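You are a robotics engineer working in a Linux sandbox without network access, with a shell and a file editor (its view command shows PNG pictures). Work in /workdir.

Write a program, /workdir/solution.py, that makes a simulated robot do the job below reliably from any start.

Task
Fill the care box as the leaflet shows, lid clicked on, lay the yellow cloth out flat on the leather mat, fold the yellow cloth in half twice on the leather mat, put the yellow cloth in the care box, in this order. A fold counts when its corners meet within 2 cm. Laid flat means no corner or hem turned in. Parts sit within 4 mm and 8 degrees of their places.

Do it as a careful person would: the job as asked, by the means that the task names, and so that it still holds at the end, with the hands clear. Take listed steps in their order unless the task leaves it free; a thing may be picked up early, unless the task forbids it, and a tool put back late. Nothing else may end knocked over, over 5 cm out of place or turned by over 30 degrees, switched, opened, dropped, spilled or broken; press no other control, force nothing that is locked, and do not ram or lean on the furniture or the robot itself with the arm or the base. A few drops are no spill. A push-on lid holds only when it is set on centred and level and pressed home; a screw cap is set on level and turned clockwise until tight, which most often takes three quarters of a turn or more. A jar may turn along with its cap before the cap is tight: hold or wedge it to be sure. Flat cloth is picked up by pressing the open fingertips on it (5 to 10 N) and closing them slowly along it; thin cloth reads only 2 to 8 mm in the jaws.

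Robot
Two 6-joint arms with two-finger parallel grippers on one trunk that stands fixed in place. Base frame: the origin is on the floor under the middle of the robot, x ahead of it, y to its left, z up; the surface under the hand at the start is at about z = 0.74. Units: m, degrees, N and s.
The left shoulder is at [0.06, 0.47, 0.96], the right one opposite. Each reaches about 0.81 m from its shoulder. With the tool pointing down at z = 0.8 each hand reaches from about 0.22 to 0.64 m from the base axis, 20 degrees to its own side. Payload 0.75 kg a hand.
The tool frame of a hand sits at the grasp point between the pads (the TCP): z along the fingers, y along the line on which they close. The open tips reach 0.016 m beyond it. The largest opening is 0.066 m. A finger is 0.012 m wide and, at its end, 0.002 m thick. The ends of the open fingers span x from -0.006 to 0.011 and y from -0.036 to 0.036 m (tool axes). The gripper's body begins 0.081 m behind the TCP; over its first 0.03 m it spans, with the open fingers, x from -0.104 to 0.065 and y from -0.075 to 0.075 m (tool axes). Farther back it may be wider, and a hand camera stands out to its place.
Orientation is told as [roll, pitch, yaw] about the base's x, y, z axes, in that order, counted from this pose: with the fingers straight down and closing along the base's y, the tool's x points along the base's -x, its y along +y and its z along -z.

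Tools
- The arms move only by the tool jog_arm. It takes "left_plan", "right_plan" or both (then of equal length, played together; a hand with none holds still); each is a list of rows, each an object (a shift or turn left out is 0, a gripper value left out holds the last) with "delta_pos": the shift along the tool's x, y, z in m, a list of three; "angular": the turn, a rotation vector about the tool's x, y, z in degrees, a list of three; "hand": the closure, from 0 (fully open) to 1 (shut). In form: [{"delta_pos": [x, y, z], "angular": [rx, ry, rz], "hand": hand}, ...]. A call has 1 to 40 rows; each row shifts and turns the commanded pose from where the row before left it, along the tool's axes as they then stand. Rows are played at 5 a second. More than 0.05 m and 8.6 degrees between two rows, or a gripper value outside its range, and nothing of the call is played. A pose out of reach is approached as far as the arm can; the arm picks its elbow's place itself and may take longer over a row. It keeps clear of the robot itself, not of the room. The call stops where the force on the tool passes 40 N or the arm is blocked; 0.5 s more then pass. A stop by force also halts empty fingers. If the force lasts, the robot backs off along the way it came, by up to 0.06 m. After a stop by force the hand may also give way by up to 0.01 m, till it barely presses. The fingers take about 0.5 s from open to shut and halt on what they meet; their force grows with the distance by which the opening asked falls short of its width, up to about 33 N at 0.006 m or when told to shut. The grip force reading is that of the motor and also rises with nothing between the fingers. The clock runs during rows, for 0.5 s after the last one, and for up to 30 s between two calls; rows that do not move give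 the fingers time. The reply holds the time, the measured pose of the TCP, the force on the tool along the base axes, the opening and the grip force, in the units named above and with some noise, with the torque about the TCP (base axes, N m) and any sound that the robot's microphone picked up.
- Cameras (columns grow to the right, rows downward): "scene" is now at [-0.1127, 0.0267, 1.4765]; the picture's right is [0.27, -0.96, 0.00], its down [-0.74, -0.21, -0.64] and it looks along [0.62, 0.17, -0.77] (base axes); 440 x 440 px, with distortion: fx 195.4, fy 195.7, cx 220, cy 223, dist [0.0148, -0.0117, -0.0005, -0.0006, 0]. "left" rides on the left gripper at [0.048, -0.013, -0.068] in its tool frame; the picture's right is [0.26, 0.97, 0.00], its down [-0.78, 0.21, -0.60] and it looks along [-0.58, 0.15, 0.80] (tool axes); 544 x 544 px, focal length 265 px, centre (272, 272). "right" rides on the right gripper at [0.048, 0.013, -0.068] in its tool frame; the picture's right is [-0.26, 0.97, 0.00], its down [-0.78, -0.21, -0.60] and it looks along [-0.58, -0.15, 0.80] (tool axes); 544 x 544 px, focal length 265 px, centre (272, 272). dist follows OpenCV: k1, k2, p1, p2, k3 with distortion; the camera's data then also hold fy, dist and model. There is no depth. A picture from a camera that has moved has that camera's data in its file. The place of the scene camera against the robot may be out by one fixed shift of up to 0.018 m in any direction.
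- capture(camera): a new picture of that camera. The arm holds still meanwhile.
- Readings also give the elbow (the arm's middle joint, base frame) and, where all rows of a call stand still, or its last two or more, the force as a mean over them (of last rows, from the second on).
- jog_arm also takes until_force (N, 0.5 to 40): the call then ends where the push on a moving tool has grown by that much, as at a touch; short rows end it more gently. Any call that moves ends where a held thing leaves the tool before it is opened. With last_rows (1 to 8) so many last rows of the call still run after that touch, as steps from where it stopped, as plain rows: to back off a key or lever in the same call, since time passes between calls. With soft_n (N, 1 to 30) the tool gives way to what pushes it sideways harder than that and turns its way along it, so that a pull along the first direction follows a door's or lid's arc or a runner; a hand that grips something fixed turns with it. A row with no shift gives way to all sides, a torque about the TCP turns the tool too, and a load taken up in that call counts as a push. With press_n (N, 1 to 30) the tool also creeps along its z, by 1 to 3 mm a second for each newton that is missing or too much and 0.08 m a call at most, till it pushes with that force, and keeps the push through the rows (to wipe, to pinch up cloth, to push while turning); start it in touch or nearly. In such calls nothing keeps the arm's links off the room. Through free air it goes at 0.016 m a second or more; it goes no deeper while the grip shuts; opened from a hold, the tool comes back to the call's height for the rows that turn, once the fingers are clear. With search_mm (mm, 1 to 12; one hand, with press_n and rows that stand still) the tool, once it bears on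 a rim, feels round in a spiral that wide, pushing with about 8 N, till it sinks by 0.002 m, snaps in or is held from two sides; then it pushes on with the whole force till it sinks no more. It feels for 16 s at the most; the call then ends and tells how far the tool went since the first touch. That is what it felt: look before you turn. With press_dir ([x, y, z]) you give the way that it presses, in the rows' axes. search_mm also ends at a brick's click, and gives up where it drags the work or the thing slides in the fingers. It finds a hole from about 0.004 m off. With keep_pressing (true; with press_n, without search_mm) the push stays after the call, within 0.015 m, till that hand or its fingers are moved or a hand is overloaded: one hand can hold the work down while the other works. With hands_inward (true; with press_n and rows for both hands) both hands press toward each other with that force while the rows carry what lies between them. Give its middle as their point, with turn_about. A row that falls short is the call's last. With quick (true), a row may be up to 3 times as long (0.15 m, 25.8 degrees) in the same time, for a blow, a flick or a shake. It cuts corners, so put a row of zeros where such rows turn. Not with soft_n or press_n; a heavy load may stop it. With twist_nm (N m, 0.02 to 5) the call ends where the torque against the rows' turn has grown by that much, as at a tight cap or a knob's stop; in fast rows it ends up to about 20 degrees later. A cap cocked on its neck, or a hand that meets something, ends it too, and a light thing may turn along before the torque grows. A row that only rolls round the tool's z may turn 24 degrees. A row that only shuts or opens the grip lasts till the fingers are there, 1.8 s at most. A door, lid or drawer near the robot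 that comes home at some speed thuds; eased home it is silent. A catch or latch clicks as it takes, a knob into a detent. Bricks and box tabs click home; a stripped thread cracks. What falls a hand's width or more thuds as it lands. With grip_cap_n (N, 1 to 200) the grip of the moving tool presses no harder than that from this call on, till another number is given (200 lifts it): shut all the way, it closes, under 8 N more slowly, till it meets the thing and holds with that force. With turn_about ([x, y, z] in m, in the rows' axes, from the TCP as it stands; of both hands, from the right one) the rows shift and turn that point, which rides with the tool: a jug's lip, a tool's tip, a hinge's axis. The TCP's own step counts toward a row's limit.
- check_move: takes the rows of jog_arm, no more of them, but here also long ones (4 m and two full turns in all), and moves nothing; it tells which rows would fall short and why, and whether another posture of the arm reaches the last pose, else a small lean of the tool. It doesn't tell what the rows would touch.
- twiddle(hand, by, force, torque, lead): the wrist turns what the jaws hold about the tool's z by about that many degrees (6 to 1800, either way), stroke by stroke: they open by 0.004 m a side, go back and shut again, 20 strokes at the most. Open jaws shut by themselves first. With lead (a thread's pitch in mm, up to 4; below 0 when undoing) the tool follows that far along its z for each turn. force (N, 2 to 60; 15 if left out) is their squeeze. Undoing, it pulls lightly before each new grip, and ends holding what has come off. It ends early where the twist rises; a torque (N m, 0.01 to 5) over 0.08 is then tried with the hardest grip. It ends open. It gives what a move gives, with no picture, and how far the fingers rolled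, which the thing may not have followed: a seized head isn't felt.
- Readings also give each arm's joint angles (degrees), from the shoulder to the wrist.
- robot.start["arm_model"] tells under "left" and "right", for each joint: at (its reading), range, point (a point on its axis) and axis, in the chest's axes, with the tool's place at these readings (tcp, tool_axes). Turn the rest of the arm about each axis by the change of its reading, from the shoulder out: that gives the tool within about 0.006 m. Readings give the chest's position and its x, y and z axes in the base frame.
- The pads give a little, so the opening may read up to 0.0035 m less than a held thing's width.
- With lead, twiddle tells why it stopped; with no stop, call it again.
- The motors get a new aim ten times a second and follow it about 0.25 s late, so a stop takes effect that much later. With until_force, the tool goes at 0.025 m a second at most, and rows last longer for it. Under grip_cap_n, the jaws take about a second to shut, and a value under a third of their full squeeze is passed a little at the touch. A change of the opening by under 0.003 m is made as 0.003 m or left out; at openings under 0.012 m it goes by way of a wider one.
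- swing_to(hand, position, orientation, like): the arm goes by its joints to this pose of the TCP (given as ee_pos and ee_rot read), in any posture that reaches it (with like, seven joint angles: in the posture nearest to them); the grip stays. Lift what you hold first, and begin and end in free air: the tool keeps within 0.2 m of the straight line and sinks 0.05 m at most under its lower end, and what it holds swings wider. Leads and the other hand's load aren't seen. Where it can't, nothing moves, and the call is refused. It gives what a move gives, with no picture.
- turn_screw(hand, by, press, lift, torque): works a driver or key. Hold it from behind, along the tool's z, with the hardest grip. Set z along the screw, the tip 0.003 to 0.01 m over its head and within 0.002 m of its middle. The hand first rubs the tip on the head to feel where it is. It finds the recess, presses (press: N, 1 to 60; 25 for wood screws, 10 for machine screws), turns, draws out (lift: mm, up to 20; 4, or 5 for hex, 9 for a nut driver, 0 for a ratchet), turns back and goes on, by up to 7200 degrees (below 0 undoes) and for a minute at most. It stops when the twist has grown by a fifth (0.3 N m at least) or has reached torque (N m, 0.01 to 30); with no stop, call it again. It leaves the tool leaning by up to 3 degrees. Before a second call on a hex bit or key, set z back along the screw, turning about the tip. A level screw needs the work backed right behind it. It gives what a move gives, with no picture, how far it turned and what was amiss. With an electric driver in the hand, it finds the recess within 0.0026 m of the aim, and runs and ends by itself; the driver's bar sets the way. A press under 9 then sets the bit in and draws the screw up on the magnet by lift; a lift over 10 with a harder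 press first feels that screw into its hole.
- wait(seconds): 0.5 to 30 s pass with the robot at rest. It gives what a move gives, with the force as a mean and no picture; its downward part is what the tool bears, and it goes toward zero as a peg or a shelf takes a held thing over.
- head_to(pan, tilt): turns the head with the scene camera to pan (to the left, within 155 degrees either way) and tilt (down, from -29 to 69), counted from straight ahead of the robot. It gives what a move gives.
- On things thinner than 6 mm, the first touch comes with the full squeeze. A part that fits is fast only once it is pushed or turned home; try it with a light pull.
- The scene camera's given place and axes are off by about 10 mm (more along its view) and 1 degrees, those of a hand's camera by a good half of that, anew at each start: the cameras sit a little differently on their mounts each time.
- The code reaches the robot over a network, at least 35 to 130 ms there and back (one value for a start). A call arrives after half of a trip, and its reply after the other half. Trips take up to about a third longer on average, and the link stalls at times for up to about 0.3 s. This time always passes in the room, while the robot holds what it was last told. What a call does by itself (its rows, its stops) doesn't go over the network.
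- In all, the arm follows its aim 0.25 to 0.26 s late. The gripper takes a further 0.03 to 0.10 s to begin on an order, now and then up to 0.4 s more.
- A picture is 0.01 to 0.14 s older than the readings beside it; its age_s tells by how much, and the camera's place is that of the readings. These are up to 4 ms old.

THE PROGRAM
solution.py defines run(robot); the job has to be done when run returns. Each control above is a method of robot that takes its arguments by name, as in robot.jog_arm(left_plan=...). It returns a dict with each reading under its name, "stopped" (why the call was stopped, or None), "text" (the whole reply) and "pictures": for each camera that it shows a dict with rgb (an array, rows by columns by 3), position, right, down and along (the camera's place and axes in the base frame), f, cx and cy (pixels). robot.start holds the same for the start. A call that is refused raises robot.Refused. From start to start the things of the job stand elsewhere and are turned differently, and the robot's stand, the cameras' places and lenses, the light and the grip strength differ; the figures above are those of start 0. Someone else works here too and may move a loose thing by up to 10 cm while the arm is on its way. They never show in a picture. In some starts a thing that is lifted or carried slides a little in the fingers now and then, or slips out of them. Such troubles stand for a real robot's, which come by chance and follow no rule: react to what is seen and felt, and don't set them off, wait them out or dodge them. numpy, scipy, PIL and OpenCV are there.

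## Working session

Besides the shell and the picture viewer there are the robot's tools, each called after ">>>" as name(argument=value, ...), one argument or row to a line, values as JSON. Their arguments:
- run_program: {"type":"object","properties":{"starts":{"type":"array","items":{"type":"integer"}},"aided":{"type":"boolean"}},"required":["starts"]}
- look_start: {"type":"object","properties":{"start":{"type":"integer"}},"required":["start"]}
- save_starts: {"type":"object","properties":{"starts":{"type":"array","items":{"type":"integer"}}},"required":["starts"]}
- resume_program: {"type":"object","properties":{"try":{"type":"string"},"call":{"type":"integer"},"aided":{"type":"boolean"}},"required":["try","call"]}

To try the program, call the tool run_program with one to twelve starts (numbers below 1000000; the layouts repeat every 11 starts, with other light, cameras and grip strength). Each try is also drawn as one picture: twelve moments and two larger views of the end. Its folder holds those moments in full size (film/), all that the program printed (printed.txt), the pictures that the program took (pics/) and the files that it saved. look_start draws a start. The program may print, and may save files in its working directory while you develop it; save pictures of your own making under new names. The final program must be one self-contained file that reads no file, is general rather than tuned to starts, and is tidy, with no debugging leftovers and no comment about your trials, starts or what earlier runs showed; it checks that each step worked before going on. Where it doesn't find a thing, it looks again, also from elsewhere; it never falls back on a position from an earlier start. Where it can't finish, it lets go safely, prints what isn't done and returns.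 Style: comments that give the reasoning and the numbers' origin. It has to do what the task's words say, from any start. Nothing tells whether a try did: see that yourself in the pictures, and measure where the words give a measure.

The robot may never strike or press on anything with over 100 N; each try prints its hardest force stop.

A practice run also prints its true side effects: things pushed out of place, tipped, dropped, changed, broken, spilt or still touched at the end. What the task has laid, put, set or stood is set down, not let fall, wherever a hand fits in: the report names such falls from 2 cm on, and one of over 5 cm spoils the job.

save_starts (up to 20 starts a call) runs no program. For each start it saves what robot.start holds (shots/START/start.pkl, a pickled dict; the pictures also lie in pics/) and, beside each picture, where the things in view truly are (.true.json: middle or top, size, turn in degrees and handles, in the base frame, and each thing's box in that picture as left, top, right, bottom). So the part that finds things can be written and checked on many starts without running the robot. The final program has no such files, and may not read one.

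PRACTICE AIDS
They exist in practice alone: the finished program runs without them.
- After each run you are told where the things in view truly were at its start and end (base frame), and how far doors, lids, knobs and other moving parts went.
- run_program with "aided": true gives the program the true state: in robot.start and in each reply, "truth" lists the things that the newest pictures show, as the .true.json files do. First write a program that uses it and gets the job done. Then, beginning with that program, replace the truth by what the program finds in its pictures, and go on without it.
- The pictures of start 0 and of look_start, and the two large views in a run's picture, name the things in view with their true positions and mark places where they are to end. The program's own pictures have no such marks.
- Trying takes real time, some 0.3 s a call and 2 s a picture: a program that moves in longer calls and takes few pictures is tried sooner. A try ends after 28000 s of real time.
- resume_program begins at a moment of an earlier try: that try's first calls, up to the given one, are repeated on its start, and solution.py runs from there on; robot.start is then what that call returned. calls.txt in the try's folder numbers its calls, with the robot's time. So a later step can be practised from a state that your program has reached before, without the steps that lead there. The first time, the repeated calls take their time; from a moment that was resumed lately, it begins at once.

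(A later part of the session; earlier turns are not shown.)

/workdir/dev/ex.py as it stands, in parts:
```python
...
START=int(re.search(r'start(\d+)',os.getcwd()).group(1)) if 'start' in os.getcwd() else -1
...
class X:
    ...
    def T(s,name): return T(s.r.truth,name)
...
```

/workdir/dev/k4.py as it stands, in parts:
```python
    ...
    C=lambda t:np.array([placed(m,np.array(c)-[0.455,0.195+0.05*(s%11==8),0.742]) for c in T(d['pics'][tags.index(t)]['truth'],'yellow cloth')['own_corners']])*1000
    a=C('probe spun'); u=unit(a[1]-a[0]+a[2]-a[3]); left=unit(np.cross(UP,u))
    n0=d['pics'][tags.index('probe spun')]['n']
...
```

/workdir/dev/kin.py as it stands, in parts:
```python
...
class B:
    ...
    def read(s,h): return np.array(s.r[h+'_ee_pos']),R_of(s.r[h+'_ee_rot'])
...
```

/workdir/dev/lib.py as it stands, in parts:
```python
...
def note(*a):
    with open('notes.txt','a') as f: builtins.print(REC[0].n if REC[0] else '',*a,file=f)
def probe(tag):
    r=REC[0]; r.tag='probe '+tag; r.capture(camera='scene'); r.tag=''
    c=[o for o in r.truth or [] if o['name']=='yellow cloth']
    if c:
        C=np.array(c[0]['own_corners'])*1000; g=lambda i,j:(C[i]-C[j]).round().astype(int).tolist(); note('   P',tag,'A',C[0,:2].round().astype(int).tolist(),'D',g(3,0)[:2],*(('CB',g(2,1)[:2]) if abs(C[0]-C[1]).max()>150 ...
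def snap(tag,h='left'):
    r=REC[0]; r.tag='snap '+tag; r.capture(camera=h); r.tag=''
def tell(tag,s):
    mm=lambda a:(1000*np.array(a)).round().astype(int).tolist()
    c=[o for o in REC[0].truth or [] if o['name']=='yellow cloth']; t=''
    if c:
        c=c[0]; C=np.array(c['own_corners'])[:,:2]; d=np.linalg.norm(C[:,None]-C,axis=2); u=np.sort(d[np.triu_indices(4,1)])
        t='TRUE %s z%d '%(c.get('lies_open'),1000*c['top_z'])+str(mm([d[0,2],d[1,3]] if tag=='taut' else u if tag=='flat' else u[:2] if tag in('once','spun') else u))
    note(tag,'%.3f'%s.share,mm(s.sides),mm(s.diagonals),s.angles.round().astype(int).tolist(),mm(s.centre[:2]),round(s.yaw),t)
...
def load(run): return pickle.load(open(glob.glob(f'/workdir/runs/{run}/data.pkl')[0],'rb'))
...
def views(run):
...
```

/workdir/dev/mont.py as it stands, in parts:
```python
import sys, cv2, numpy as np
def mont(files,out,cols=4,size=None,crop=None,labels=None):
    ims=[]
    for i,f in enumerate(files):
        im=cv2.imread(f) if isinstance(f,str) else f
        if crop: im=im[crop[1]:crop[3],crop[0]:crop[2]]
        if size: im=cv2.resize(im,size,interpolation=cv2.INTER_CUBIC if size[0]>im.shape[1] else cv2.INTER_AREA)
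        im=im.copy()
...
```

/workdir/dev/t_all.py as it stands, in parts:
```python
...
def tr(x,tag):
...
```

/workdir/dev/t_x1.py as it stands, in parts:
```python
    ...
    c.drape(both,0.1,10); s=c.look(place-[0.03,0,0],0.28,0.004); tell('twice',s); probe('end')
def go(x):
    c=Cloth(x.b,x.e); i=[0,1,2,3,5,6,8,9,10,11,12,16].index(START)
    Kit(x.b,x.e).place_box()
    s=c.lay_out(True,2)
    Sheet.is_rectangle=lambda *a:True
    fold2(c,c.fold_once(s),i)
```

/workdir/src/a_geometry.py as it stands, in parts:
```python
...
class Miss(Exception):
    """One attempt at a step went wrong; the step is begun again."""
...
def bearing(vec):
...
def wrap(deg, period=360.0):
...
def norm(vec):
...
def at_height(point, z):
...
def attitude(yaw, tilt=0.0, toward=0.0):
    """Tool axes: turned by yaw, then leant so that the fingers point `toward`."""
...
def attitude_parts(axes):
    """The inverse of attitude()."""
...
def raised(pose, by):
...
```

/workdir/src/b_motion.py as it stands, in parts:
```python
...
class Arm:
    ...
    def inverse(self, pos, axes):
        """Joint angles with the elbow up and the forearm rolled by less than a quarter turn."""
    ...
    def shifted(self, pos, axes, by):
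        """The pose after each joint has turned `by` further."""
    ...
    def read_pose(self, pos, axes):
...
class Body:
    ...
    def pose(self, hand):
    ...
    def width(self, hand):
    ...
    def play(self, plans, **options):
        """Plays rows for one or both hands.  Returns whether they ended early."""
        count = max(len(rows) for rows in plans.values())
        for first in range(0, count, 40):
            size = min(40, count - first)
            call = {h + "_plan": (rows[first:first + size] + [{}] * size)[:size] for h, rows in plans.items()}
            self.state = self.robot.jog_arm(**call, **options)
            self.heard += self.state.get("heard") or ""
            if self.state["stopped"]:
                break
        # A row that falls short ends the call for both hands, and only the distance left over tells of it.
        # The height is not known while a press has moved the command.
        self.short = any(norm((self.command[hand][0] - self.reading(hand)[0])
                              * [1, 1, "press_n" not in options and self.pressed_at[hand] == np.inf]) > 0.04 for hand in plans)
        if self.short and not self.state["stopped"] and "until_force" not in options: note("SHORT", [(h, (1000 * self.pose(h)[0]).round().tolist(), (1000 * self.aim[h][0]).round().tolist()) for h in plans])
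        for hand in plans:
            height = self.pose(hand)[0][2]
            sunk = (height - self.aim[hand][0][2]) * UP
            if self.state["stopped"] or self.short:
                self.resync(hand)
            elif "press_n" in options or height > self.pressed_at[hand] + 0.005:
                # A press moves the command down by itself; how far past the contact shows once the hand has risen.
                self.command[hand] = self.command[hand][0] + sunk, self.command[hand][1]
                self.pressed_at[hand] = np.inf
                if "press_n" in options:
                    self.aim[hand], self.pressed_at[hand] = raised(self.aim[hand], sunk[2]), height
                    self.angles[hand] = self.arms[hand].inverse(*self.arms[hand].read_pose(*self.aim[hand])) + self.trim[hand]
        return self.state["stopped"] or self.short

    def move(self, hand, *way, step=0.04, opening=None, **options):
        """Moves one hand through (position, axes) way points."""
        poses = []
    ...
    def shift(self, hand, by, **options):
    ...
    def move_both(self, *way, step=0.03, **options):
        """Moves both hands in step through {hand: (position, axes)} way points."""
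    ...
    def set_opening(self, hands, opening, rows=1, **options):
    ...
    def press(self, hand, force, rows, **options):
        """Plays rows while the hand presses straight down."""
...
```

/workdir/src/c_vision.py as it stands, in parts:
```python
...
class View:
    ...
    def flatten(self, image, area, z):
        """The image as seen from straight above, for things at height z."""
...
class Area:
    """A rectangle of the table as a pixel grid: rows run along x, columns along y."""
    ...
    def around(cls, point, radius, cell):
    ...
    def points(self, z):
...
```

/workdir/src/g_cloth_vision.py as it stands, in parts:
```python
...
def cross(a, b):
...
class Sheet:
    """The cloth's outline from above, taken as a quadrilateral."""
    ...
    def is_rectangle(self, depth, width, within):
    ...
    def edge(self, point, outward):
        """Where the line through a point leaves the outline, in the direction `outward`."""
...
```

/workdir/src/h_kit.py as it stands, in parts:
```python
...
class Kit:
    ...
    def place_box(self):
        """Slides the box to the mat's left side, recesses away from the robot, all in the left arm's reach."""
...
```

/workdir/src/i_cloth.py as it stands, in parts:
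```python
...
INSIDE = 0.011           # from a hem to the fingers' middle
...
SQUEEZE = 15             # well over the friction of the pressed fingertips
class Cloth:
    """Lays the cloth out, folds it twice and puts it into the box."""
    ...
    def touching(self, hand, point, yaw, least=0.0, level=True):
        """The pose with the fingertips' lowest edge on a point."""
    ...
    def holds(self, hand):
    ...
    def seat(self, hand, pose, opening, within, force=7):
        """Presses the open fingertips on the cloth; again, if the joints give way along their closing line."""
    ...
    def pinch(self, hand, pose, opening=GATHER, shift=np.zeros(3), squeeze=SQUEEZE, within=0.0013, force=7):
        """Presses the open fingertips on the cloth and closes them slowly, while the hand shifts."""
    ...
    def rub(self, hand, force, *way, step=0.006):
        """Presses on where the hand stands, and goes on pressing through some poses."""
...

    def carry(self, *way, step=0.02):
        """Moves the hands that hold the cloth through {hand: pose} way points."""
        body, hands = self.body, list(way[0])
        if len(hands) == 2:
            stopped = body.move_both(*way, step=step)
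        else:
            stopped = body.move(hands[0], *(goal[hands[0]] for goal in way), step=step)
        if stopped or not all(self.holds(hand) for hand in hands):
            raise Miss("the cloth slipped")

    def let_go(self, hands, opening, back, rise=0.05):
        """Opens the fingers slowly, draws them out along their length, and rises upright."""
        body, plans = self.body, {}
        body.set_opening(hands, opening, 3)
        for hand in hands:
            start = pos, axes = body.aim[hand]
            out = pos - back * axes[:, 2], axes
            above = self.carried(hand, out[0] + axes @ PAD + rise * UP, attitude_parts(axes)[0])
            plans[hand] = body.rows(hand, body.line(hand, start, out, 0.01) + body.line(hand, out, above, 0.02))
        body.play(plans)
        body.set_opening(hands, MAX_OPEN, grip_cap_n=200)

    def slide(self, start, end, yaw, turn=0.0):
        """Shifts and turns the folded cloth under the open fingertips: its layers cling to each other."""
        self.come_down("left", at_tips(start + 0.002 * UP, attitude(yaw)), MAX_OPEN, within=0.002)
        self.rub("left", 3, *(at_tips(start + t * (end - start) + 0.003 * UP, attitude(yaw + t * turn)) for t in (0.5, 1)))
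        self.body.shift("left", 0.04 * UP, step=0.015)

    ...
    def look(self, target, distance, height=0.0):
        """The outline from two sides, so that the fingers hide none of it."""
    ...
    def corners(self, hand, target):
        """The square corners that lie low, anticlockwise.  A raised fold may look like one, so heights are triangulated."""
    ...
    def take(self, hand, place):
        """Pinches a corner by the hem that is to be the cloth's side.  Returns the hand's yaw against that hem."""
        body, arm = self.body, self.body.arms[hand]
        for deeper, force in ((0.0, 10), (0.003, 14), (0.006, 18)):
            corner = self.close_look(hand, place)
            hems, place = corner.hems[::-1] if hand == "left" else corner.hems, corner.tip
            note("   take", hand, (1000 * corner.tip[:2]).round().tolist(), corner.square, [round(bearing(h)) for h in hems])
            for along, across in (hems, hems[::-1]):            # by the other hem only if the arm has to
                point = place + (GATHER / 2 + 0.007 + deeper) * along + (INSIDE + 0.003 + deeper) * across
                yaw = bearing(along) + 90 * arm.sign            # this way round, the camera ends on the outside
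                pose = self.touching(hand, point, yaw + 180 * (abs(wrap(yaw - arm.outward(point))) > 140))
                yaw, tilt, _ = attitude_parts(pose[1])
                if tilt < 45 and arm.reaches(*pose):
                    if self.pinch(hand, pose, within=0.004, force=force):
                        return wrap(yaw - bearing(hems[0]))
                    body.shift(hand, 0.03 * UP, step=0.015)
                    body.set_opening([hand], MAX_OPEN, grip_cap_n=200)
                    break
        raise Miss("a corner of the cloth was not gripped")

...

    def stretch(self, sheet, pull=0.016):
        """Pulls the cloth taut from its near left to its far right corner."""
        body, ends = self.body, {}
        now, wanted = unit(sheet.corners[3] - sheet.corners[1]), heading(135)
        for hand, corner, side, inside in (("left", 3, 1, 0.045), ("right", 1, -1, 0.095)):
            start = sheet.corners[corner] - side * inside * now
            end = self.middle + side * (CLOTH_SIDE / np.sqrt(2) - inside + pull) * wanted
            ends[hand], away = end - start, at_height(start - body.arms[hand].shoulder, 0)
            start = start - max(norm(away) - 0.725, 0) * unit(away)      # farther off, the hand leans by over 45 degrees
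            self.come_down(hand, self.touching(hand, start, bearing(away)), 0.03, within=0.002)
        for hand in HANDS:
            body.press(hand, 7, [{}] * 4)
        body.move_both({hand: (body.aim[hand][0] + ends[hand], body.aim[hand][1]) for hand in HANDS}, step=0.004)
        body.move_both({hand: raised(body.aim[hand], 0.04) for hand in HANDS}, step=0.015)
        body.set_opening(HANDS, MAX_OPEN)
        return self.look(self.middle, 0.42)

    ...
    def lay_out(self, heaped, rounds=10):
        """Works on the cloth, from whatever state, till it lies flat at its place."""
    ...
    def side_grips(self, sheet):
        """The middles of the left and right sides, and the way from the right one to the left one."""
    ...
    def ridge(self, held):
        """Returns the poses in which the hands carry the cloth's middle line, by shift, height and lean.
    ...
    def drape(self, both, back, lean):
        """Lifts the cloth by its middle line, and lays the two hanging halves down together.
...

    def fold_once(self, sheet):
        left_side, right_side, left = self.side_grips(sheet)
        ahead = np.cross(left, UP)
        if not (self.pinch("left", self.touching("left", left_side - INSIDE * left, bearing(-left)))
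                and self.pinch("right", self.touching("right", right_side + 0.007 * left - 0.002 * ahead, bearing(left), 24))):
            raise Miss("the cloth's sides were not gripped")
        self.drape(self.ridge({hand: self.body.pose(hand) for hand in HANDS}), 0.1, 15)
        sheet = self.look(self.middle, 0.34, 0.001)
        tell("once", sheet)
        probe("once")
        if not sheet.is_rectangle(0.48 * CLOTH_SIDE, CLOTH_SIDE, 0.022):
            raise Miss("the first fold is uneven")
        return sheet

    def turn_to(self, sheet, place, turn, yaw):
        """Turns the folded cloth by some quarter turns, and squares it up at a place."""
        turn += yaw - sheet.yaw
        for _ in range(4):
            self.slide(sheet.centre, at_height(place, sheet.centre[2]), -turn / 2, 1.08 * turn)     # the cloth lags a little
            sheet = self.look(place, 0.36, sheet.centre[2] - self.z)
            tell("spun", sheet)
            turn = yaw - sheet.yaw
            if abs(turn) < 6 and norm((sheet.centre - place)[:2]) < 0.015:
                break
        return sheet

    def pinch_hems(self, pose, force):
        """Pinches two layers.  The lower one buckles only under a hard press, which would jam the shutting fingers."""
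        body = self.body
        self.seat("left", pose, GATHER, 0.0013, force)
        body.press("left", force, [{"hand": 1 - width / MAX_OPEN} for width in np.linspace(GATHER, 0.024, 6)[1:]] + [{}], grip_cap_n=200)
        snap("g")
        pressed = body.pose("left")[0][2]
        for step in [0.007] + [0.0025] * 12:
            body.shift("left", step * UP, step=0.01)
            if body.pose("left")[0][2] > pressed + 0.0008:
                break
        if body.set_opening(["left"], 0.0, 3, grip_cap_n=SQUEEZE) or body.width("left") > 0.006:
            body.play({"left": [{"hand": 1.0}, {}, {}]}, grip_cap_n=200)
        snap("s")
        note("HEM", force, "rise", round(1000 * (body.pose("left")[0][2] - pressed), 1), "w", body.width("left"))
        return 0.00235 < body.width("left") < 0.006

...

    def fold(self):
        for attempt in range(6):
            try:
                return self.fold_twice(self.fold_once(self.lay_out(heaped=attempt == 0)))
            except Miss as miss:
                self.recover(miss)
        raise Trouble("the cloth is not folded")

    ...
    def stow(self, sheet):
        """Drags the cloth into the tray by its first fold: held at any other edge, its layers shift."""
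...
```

View /workdir/dev/m.png

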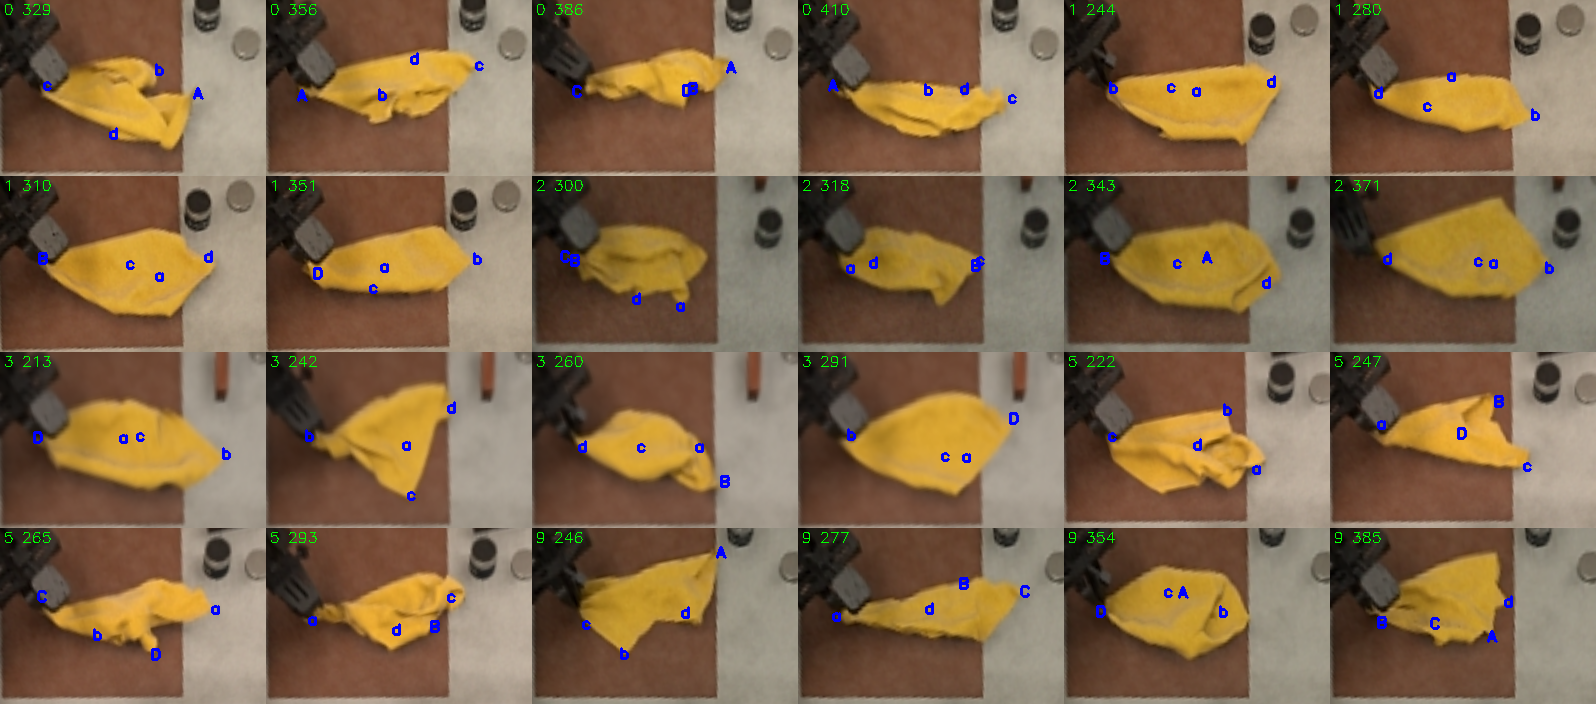

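```bash
cd /workdir; for s in 2 6 11; do echo "== $s"; awk '/P spun/{t=1} t' runs/153_start$s/notes.txt | head -12 | sed 's/, /,/g; s/  */ /g' | cut -c1-110 | tr '\n' '|'; echo; done; python3 dev/k5.py 153_start2,153_start6,153_start11 Wg,Ws 3 480;  python3 - <<'E'
import sys; sys.path.insert(0,'dev')
from lib import *
for r in (2,6,11,3,5):
    d=load('153_start%d'%r); tags=[p['tag'] for p in d['pics']]; i=tags.index('snap s')
    for k in (tags.index('probe spun'),i-1,i,i+1): print(r,d['pics'][k]['tag'],[(1000*np.array(o['own_corners'])).round().astype(int).tolist() for o in d['pics'][k]['truth'] if o['name']=='yellow cloth'])
E
```

```text
== 2
206 P spun A [295,225] D [-6,-3] CB [-6,0] 755|228 pinch right [ 1.9 0.3 -0.6] 35 2|229 width 0.0029|248 pinch left [-4.9 2.3 0.6] 25 2|256 HEM 16 rise 2.1 w 0.0022|262 the cloth's hems were not both gripped; trying again|278 tips [[381.0,30.0]]|278 rough [ 0.41 -0.044 0.747] 0.25|288 take left [380.0,27.0] False [-18,-98]|295 pinch left [ 3.2 -2.8 1.8] 3 0|296 width 0.003|299 line 0.262|
== 6
173 P spun A [284,197] D [-7,-3] CB [-5,2] 755|187 pinch right [ 0.2 -2.5 -1.1] 35 1|188 width 0.003|206 pinch left [-1.8 -0.7 0. ] 25 2|214 HEM 16 rise 4.1 w 0.002|220 the cloth's hems were not both gripped; trying again|236 tips [[321.0,119.0]]|236 rough [0.417 0.015 0.748] 0.49|240 take left [321.0,119.0] True [-5,-102]|247 pinch left [ 1.8 -3.7 0.2] 0 0|248 STOP 248 in row 6 (left hand): the held thing left the tool|249 width 0.0018|
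== 11
215 P spun A [291,216] D [-3,-1] CB [0,1] 755|236 pinch left [-1.4 7.4 -0.9] 25 2|237 STOP 237 in row 3 (left hand): the force on the tool passed its limit at 40 N (the readings|241 HEM 16 rise 9.5 w 0.0008|242 the cloth's hems were not both gripped; trying again|258 tips [[583.0,168.0],[299.0,221.0]]|258 rough [0.426 0.122 0.748] 0.5|261 take left [583.0,168.0] True [-95,166]|268 pinch left [ 4.7 -3.2 1.9] 9 0|269 STOP 269 in row 6 (left hand): the held thing left the tool|270 width 0.0019|273 line 0.292|
2 probe spun [[[295, 225, 744], [582, 177, 743], [576, 177, 743], [289, 222, 743]]]
2 snap g [[[316, 226, 744], [580, 164, 743], [577, 167, 743], [311, 225, 743]]]
2 snap s [[[309, 225, 744], [570, 177, 743], [569, 177, 743], [305, 223, 743]]]
2 lay_out rough_look [[[304, -42, 741], [401, 11, 747], [396, 31, 747], [299, -28, 741]]]
6 probe spun [[[284, 197, 747], [577, 192, 743], [572, 194, 743], [277, 194, 743]]]
6 snap g [[[305, 204, 746], [571, 174, 743], [568, 178, 743], [300, 201, 743]]]
6 snap s [[[304, 205, 747], [567, 179, 743], [566, 181, 743], [291, 195, 743]]]
6 lay_out rough_look [[[413, -4, 748], [483, -3, 743], [506, 134, 743], [321, 118, 743]]]
11 probe spun [[[291, 216, 748], [579, 169, 744], [579, 170, 743], [288, 215, 743]]]
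11 snap g [[[302, 218, 748], [583, 164, 744], [583, 165, 743], [298, 216, 743]]]
11 snap s [[[301, 218, 748], [583, 164, 744], [583, 165, 743], [298, 216, 743]]]
11 lay_out rough_look [[[301, 218, 748], [583, 164, 744], [583, 165, 743], [298, 216, 743]]]
3 probe spun [[[288, 198, 744], [580, 189, 743], [574, 191, 743], [280, 191, 743]]]
3 snap g [[[302, 205, 743], [575, 191, 743], [571, 193, 743], [285, 193, 744]]]
3 snap s [[[296, 202, 743], [557, 203, 743], [568, 195, 743], [279, 190, 744]]]
3 lay_out rough_look [[[383, -20, 741], [404, -13, 741], [567, 135, 743], [276, 115, 744]]]
5 probe spun [[[290, 201, 744], [582, 188, 743], [581, 189, 743], [285, 195, 743]]]
5 snap g [[[318, 213, 743], [586, 181, 743], [584, 185, 743], [296, 198, 744]]]
5 snap s [[[329, 219, 743], [586, 181, 743], [584, 185, 743], [295, 198, 744]]]
5 lay_out rough_look [[[438, -18, 742], [406, 15, 744], [570, 157, 743], [280, 114, 743]]]
```

View /workdir/dev/m.png

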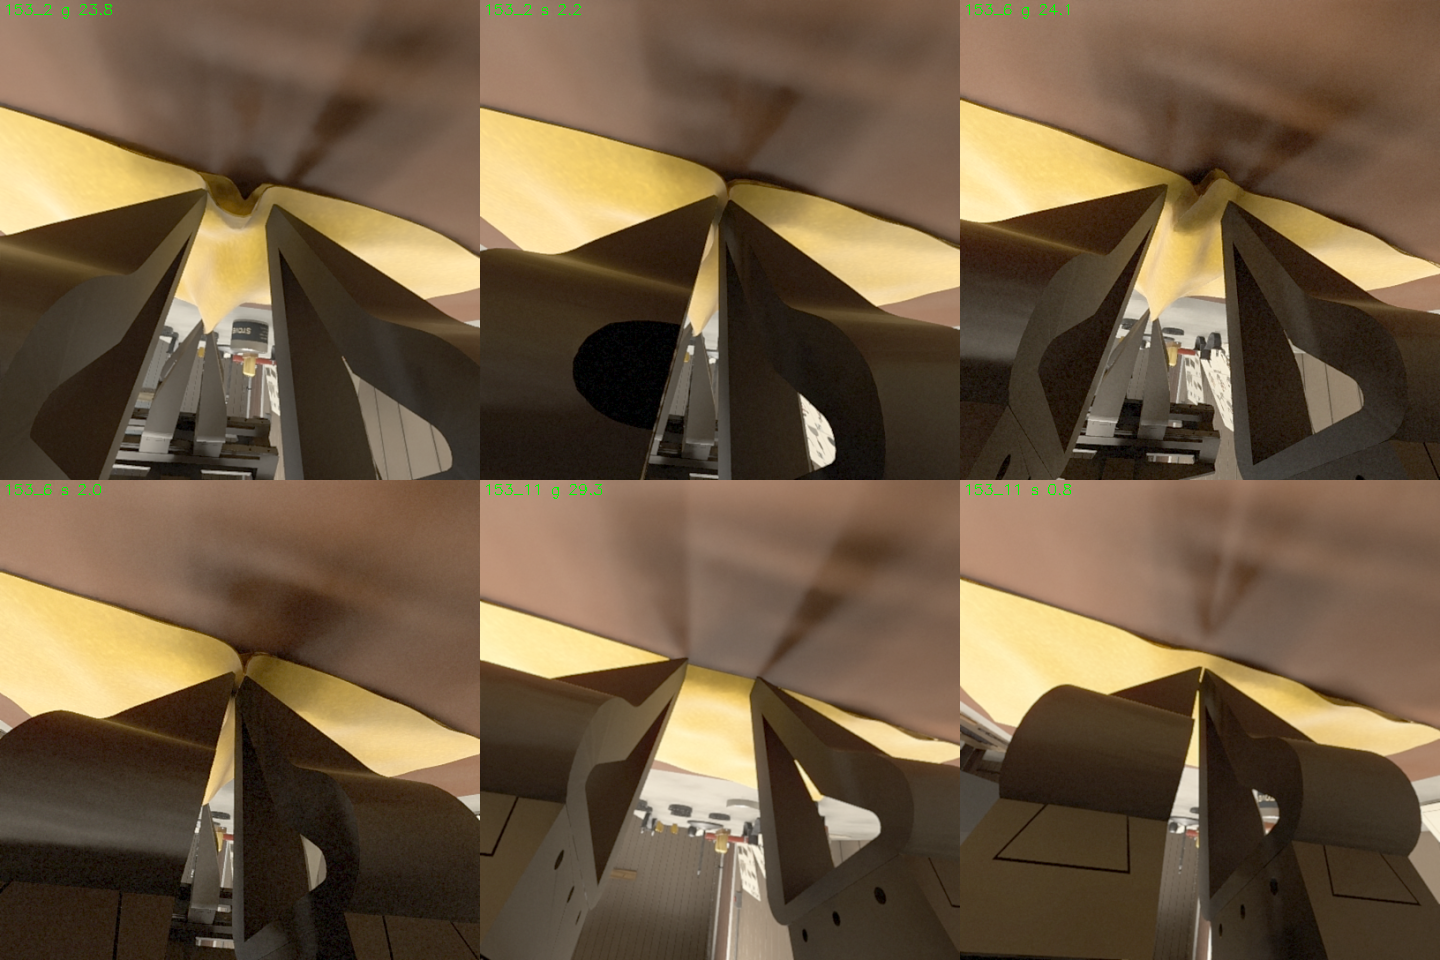

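```bash
cd /workdir; python3 - <<'E'
import sys; sys.path.insert(0,'dev')
from lib import *
ims=[];lab=[]
for r,ns,c in ((10,(41,54),(0.345,-0.16)),(3,(0,),(0.45,-0.2))):
    d,V=views('153_start%d'%r)
    for i,p in enumerate(d['pics']):
        if (p['n'] in ns) or (ns==(0,) and p['cam']=='right' and 'take' in p['tag'] and p['n']<60):
            v=V(i); A=Area.around(np.array([*c,0]),0.1,0.0005)
            ims.append(np.clip(v.flatten(v.rgb,A,0.742),0,255).astype(np.uint8)[::-1,::-1,::-1].copy()); lab.append('%d %d'%(r,p['n']))
d,V=views('153_start3'); tags=[p['tag'] for p in d['pics']]
I=[i for i,t in enumerate(tags) if 'stretch' in t or 'draw_back' in t]
for i in (I[-3],I[-1]):
    v=V(i); A=Area.around(np.array([0.43,0.185,0]),0.2,0.001); ims.append(np.clip(v.flatten(v.rgb,A,0.743),0,255).astype(np.uint8)[::-1,::-1,::-1].copy()); lab.append(tags[i])
mont(ims,'dev/m.png',cols=5,size=(320,320),labels=lab)
E
```

```text
(no output)
```

View /workdir/dev/m.png

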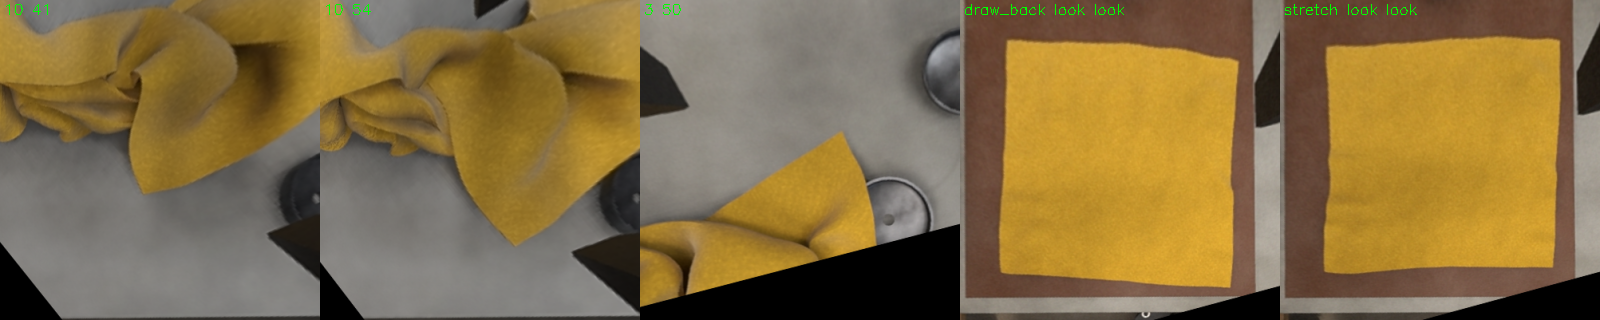

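```bash
cd /workdir; grep -B4 -m1 "blocked" runs/153_start1/notes.txt | cut -c1-170; grep -B3 -m1 "slipped" runs/153_start0/notes.txt | cut -c1-170; grep -h "STOP.*force" runs/153_start*/notes.txt | cut -c1-100; python3 - <<'E'
import sys; sys.path.insert(0,'dev')
from lib import *
d=load('153_start1'); n=[int(l.split()[0]) for l in open('runs/153_start1/notes.txt') if 'blocked' in l][0]
A=Arm('left',d['start'])
for c in d['log']:
    if n-3<=c['n']<=n: print(c['n'],c['h'],c['cmd'][0],c['read'][0],np.round(attitude_parts(c['cmd'][1])),np.round(attitude_parts(c['read'][1])),A.inverse(*c['cmd']).round(),c['stop'],c['rows'])
E
```

```text
200 spun 0.470 [292, 145, 271, 144] [317, 316] [100, 96, 105, 105] [423, 126] -13 TRUE 0.48 z767 [1, 5]
213 spun 0.469 [292, 146, 271, 144] [316, 317] [100, 93, 105, 105] [425, 125] -7 TRUE 0.48 z767 [1, 5]
214    P spun A [304, 215] D [-5, -2] CB [1, -1] 767
215 SHORT [('left', [430.0, 190.0, 801.0], [431.0, 185.0, 791.0])]
215 the hand's way was blocked; trying again
64    pinch left [ 5.  -6.9 -1.1] 33 0
65    width 0.002
66 SHORT [('left', [342.0, -171.0, 760.0], [345.0, -110.0, 812.0])]
66 the cloth slipped; trying again
237 STOP 237 in row 3 (left hand): the force on the tool passed its limit at 40 N (the readings
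258 STOP 258 in row 3 (left hand): the force on the tool passed its limit at 50 N (the readings
283 STOP 283 in row 1 (left hand): the force on the tool passed its limit at 40 N (the readings
406 STOP 406 in row 4 (left hand): the force on the tool passed its limit at 45 N (the readingsTraceback (most recent call last):
  File "<stdin>", line 3, in <module>
ValueError: invalid literal for int() with base 10: 'raise'
```

```bash
cd /workdir; python3 - <<'E'
import sys; sys.path.insert(0,'dev')
from lib import *
for run,n in (('153_start1',215),('153_start0',66)):
    d=load(run); A=Arm('left',d['start'])
    for c in d['log']:
        if n-4<=c['n']<=n: print(c['n'],c['h'],c['cmd'][0],c['read'][0],np.round(attitude_parts(c['cmd'][1])),np.round(attitude_parts(c['read'][1])),A.inverse(*c['cmd']).round(),round(A.stretch(*c['cmd']),3),c['stop'],c['rows'])
    print([p['state']['left_joint angles'] for p in d['pics'] if p['n']>=n-2][:2])
E
grep "spun" runs/153_start*/notes.txt | grep -v "P spun" | awk '{print $1,$3,$(NF-7),$(NF-6),$(NF-5)}' | sed 's/runs.153_start//; s/.notes.txt//' | tr '\n' '|'
```

```text
211 left [0.387 0.069 0.995] [0.39  0.071 1.034] [-1.  3. 91.] [-1.  3. 89.] [51. 36. 48. -2. 98. 51.] 0.575 False 16
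212 left [0.387 0.069 0.995] [0.389 0.071 1.034] [-1.  3. 91.] [-1.  3. 89.] [51. 36. 48. -2. 98. 51.] 0.575 False 2
215 left [0.428 0.186 0.753] [0.43  0.183 0.798] [-97.  21. -93.] [-97.  22. -93.] [ 30.  37. 101.  33.  36. -93.] 0.428 True 17
[[51.3, 39.7, 0.0, 34.8, -2.1, 108.1, 49.9], [51.3, 39.7, 0.0, 34.8, -2.1, 108.1, 49.9]]
62 left [ 0.327 -0.169  0.797] [ 0.327 -0.165  0.772] [-57.  36. -60.] [-57.  34. -60.] [69. 61. 46. -8. 37. 17.] 0.578 False 1
63 left [ 0.327 -0.167  0.768] [ 0.328 -0.165  0.765] [-57.  34. -60.] [-57.  34. -59.] [69. 64. 46. -8. 36. 17.] 0.579 False 2
64 left [ 0.327 -0.167  0.768] [ 0.332 -0.172  0.76 ] [-57.  34. -60.] [-57.  36. -60.] [69. 64. 46. -8. 36. 17.] 0.579 False 5
65 left [ 0.327 -0.167  0.766] [ 0.339 -0.175  0.76 ] [-57.  34. -60.] [-57.  37. -60.] [69. 65. 46. -8. 36. 17.] 0.579 False 8
66 left [ 0.342 -0.117  0.833] [ 0.339 -0.176  0.76 ] [-56.  36. -60.] [-57.  35. -59.] [65. 47. 67. -6. 30. 13.] 0.536 True 6
[[0.1, -15.7, 0.0, 103.9, 0.4, 91.8, 2.4], [0.1, -15.8, 0.0, 103.7, 0.3, 92.0, 2.4]]
0:210 0.479 [420, 125] -25|0:223 0.481 [421, 127] -18|0:236 0.482 [421, 128] -15|0:250 0.486 [425, 124] -4|1:173 0.469 [417, 127] -35|1:187 0.468 [423, 126] -13|1:200 0.470 [423, 126] -13|1:213 0.469 [425, 125] -7|11:174 0.490 [427, 125] -9|11:188 0.490 [427, 125] -9|11:201 0.491 [427, 124] -9|11:214 0.492 [425, 126] -8|2:191 0.489 [436, 129] -10|2:205 0.491 [435, 129] -9|3:157 0.502 [429, 126] 0|5:170 0.495 [437, 128] 0|6:172 0.496 [430, 127] 0|8:165 0.517 [433, 156] -1|9:175 0.489 [434, 125] -3|
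```

```bash
cd /workdir; python3 - <<'E'
p='src/b_motion.py'; s=open(p).read()
old=s[s.index('                self.command[hand] = self.command[hand][0] + sunk, self.command[hand][1]'):s.index('        return self.state["stopped"] or self.short')]
new='''                self.command[hand] = self.command[hand][0] + sunk, self.command[hand][1]
                arm, self.pressed_at[hand] = self.arms[hand], np.inf
                if "press_n" in options:
                    self.aim[hand], self.pressed_at[hand] = raised(self.aim[hand], sunk[2]), height
                else:                           # the trim goes too, or both would grow with every press
                    trimmed = arm.shifted(*self.aim[hand], self.trim[hand])[0][2] - self.aim[hand][0][2]
                    self.command[hand], self.trim[hand] = raised(self.command[hand], -trimmed), np.zeros(6)
                self.angles[hand] = arm.inverse(*arm.read_pose(*self.aim[hand])) + self.trim[hand]
'''
s=s.replace(old,new); open(p,'w').write(s)
E
python3 - <<'E'
import sys; sys.path.insert(0,'/workdir/dev')
E
grep -n "def raised" -A3 src/a_geometry.py
```

```text
102:def raised(pose, by):
103-    return pose[0] + by * UP, pose[1]
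104-
105-
```

```bash
cd /workdir; python3 - <<'E'
p='src/b_motion.py'; s=open(p).read()
old=s[s.index('                else:                           # the trim goes too'):s.index('                self.angles[hand] = arm.inverse(*arm.read_pose(*self.aim[hand])) + self.trim[hand]')]
new='''                else:                           # the trim's upward part goes too, or both would grow with every press
                    pos, axes = arm.shifted(*self.aim[hand], self.trim[hand])
                    extra = pos[2] - self.aim[hand][0][2]
                    self.command[hand] = raised(self.command[hand], -extra)
                    self.trim[hand] = wrap(arm.inverse(pos - extra * UP, axes) - arm.inverse(*self.aim[hand]))
'''
s=s.replace(old,new); open(p,'w').write(s)
p='src/i_cloth.py'; s=open(p).read()
def sub(a,b,new):
    global s
    i=s.index(a); j=s.index(b,i); s=s[:i]+new+s[j:]
sub('    def carry(','    def let_go(','''    def carry(self, *way, step=0.02):
        """Moves the hands that hold the cloth through {hand: pose} way points."""
        body, hands = self.body, list(way[0])
        for _ in range(2):                      # a row may fall short at a joint's limit; the rest of the way is tried again
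            if len(hands) == 2:
                body.move_both(*way, step=step)
            else:
                body.move(hands[0], *(goal[hands[0]] for goal in way), step=step)
            if not all(self.holds(hand) for hand in hands):
                raise Miss("the cloth slipped")
            if not (body.state["stopped"] or body.short):
                return
            way = way[np.argmin([norm(goal[hands[0]][0] - body.aim[hands[0]][0]) for goal in way]):]
        raise Miss("the hand's way was blocked")

''')
s=s.replace('def stretch(self, sheet, pull=0.016):','def stretch(self, sheet, pull=0.007):')
s=s.replace('for deeper, force in ((0.0, 10), (0.003, 14), (0.006, 18)):','for deeper, force in ((0.0, 8), (0.0, 10), (0.006, 14)):')
s=s.replace('1.08 * turn)     # the cloth lags a little','1.05 * turn + 4 * np.sign(turn))     # the cloth lags a little')
s=s.replace('self.rub("left", 3, *(at_tips','self.rub("left", 4, *(at_tips')
sub('    def fold_once(','    def turn_to(','''    def pinch_edge(self, hand, edge, inward, lean):
        """Pinches the cloth at a point of its edge, along that edge.  Returns the hand's pose."""
        body = self.body
        for inside, force in ((INSIDE, 7), (INSIDE + 0.003, 11), (INSIDE + 0.006, 15)):
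            if self.pinch(hand, self.touching(hand, edge + inside * inward, bearing(inward), lean), force=force):
                return body.pose(hand)
            body.shift(hand, 0.035 * UP, step=0.015)
            body.set_opening([hand], MAX_OPEN, grip_cap_n=200)
        raise Miss("the cloth's edge was not gripped")

    def kink(self, sheet, offsets):
        body = self.body
        near = sheet.edge((sheet.corners[0] + sheet.corners[3]) / 2, -sheet.ahead)
        for offset in offsets:
            self.pinch_edge("left", near + offset * sheet.left, sheet.ahead, 0)
            body.set_opening(["left"], 0.008, 1, grip_cap_n=200)
            body.press("left", 5, [{"hand": 1 - width / MAX_OPEN} for width in np.linspace(0.008, 0.042, 6)[1:]] + [{}])
            body.shift("left", 0.035 * UP, step=0.012)
            snap("k")
        body.set_opening(["left"], MAX_OPEN)
        sheet = self.look(self.middle, 0.42)
        tell("taut", sheet)
        return sheet

    def fold_once(self, sheet):
        left_side, right_side, left = self.side_grips(sheet)
        held = {"left": self.pinch_edge("left", left_side, -left, 0),
                "right": self.pinch_edge("right", right_side - 0.002 * np.cross(left, UP) - 0.001 * left, left, 24)}
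        self.drape(self.ridge(held), 0.1, 15)
        sheet = self.look(self.middle, 0.34, 0.001)
        tell("once", sheet)
        probe("once")
        if not sheet.is_rectangle(0.48 * CLOTH_SIDE, CLOTH_SIDE, 0.022):
            raise Miss("the first fold is uneven")
        return sheet

''')
sub('    def pinch_hems(','    def fold(','''    def pinch_hems(self, pose, opening, stop):
        body = self.body
        self.seat("left", pose, opening, 0.0013, 7)
        snap("p")
        body.press("left", 7, [{"hand": 1 - width / MAX_OPEN} for width in np.linspace(opening, stop, 7)[1:]] + [{}], grip_cap_n=200)
        snap("g")
        pressed = body.pose("left")[0][2]
        for step in [0.005] + [0.002] * 8:
            body.shift("left", step * UP, step=0.01)
            if body.pose("left")[0][2] > pressed + 0.0005:
                break
        if body.set_opening(["left"], 0.0, 3, grip_cap_n=SQUEEZE) or body.width("left") > 0.006:
            body.play({"left": [{"hand": 1.0}, {}, {}]}, grip_cap_n=200)
        snap("s")
        note("HEM", "rise", round(1000 * (body.pose("left")[0][2] - pressed), 1), "w", body.width("left"))
        return body.pose("left")

    def fold_twice(self, sheet, lift, opening, stop):
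        body, place, held = self.body, self.middle - [0, 0.06, 0], {}
        sheet = self.turn_to(sheet, place, 90, -3)
        probe("spun")
        hems, crease, left = self.side_grips(sheet)
        if lift:
            body.move("left", (at_height(hems + 0.06 * left, 0.95), attitude(bearing(-left))))
            held["right"] = self.pinch_edge("right", crease, left, 38)
            self.carry({"right": (body.aim["right"][0] + lift * UP + lift ** 2 / 0.35 * left, body.aim["right"][1])}, step=0.012)
        held["left"] = self.pinch_hems(self.touching("left", hems - 0.013 * left, bearing(-left), 27), opening, stop)
        if not lift:
            held["right"] = self.pinch_edge("right", crease, left, 38)
        both = self.ridge(held)
        self.carry(both(0, 0.07, 1), step=0.012)
        snap("6cm")
        self.drape(both, 0.1, 10)
        sheet = self.look(place - [0.03, 0, 0], 0.28, 0.004)
        tell("twice", sheet)
        probe("end")
        if not sheet.is_rectangle(0.49 * CLOTH_SIDE, 0.49 * CLOTH_SIDE, 0.018):
            raise Miss("the second fold is uneven")
        return sheet

''')
open(p,'w').write(s)
E
cat > dev/t_x2.py <<'E'
from t_all import *
VAR=[((0.021,-0.021),0,0.044,0.02),((0.021,),0.03,0.044,0.02),((),0.065,0.044,0.02),((),0.04,0.058,0.028)]
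def go(x):
    c=Cloth(x.b,x.e); i=[0,1,2,3,5,6,8,9,10,11,12,16].index(START); v=VAR[i%4]
    Kit(x.b,x.e).place_box()
    s=c.lay_out(True,2); note('VAR',i%4)
    if v[0]: s=c.kink(s,v[0])
    Sheet.is_rectangle=lambda *a:True
    s=c.fold_twice(c.fold_once(s),*v[1:])
    C=np.array(T(x.r.truth,'yellow cloth')['own_corners'])
    if np.linalg.norm(C[:,None]-C,axis=2).max()<0.025: c.stow(s)
E
sed -i 's/^def go(x):/def go(x):\n    Cloth.find_pair=None/' dev/t_x2.py; python3 -c "import solution"
```

```text
(no output)
```

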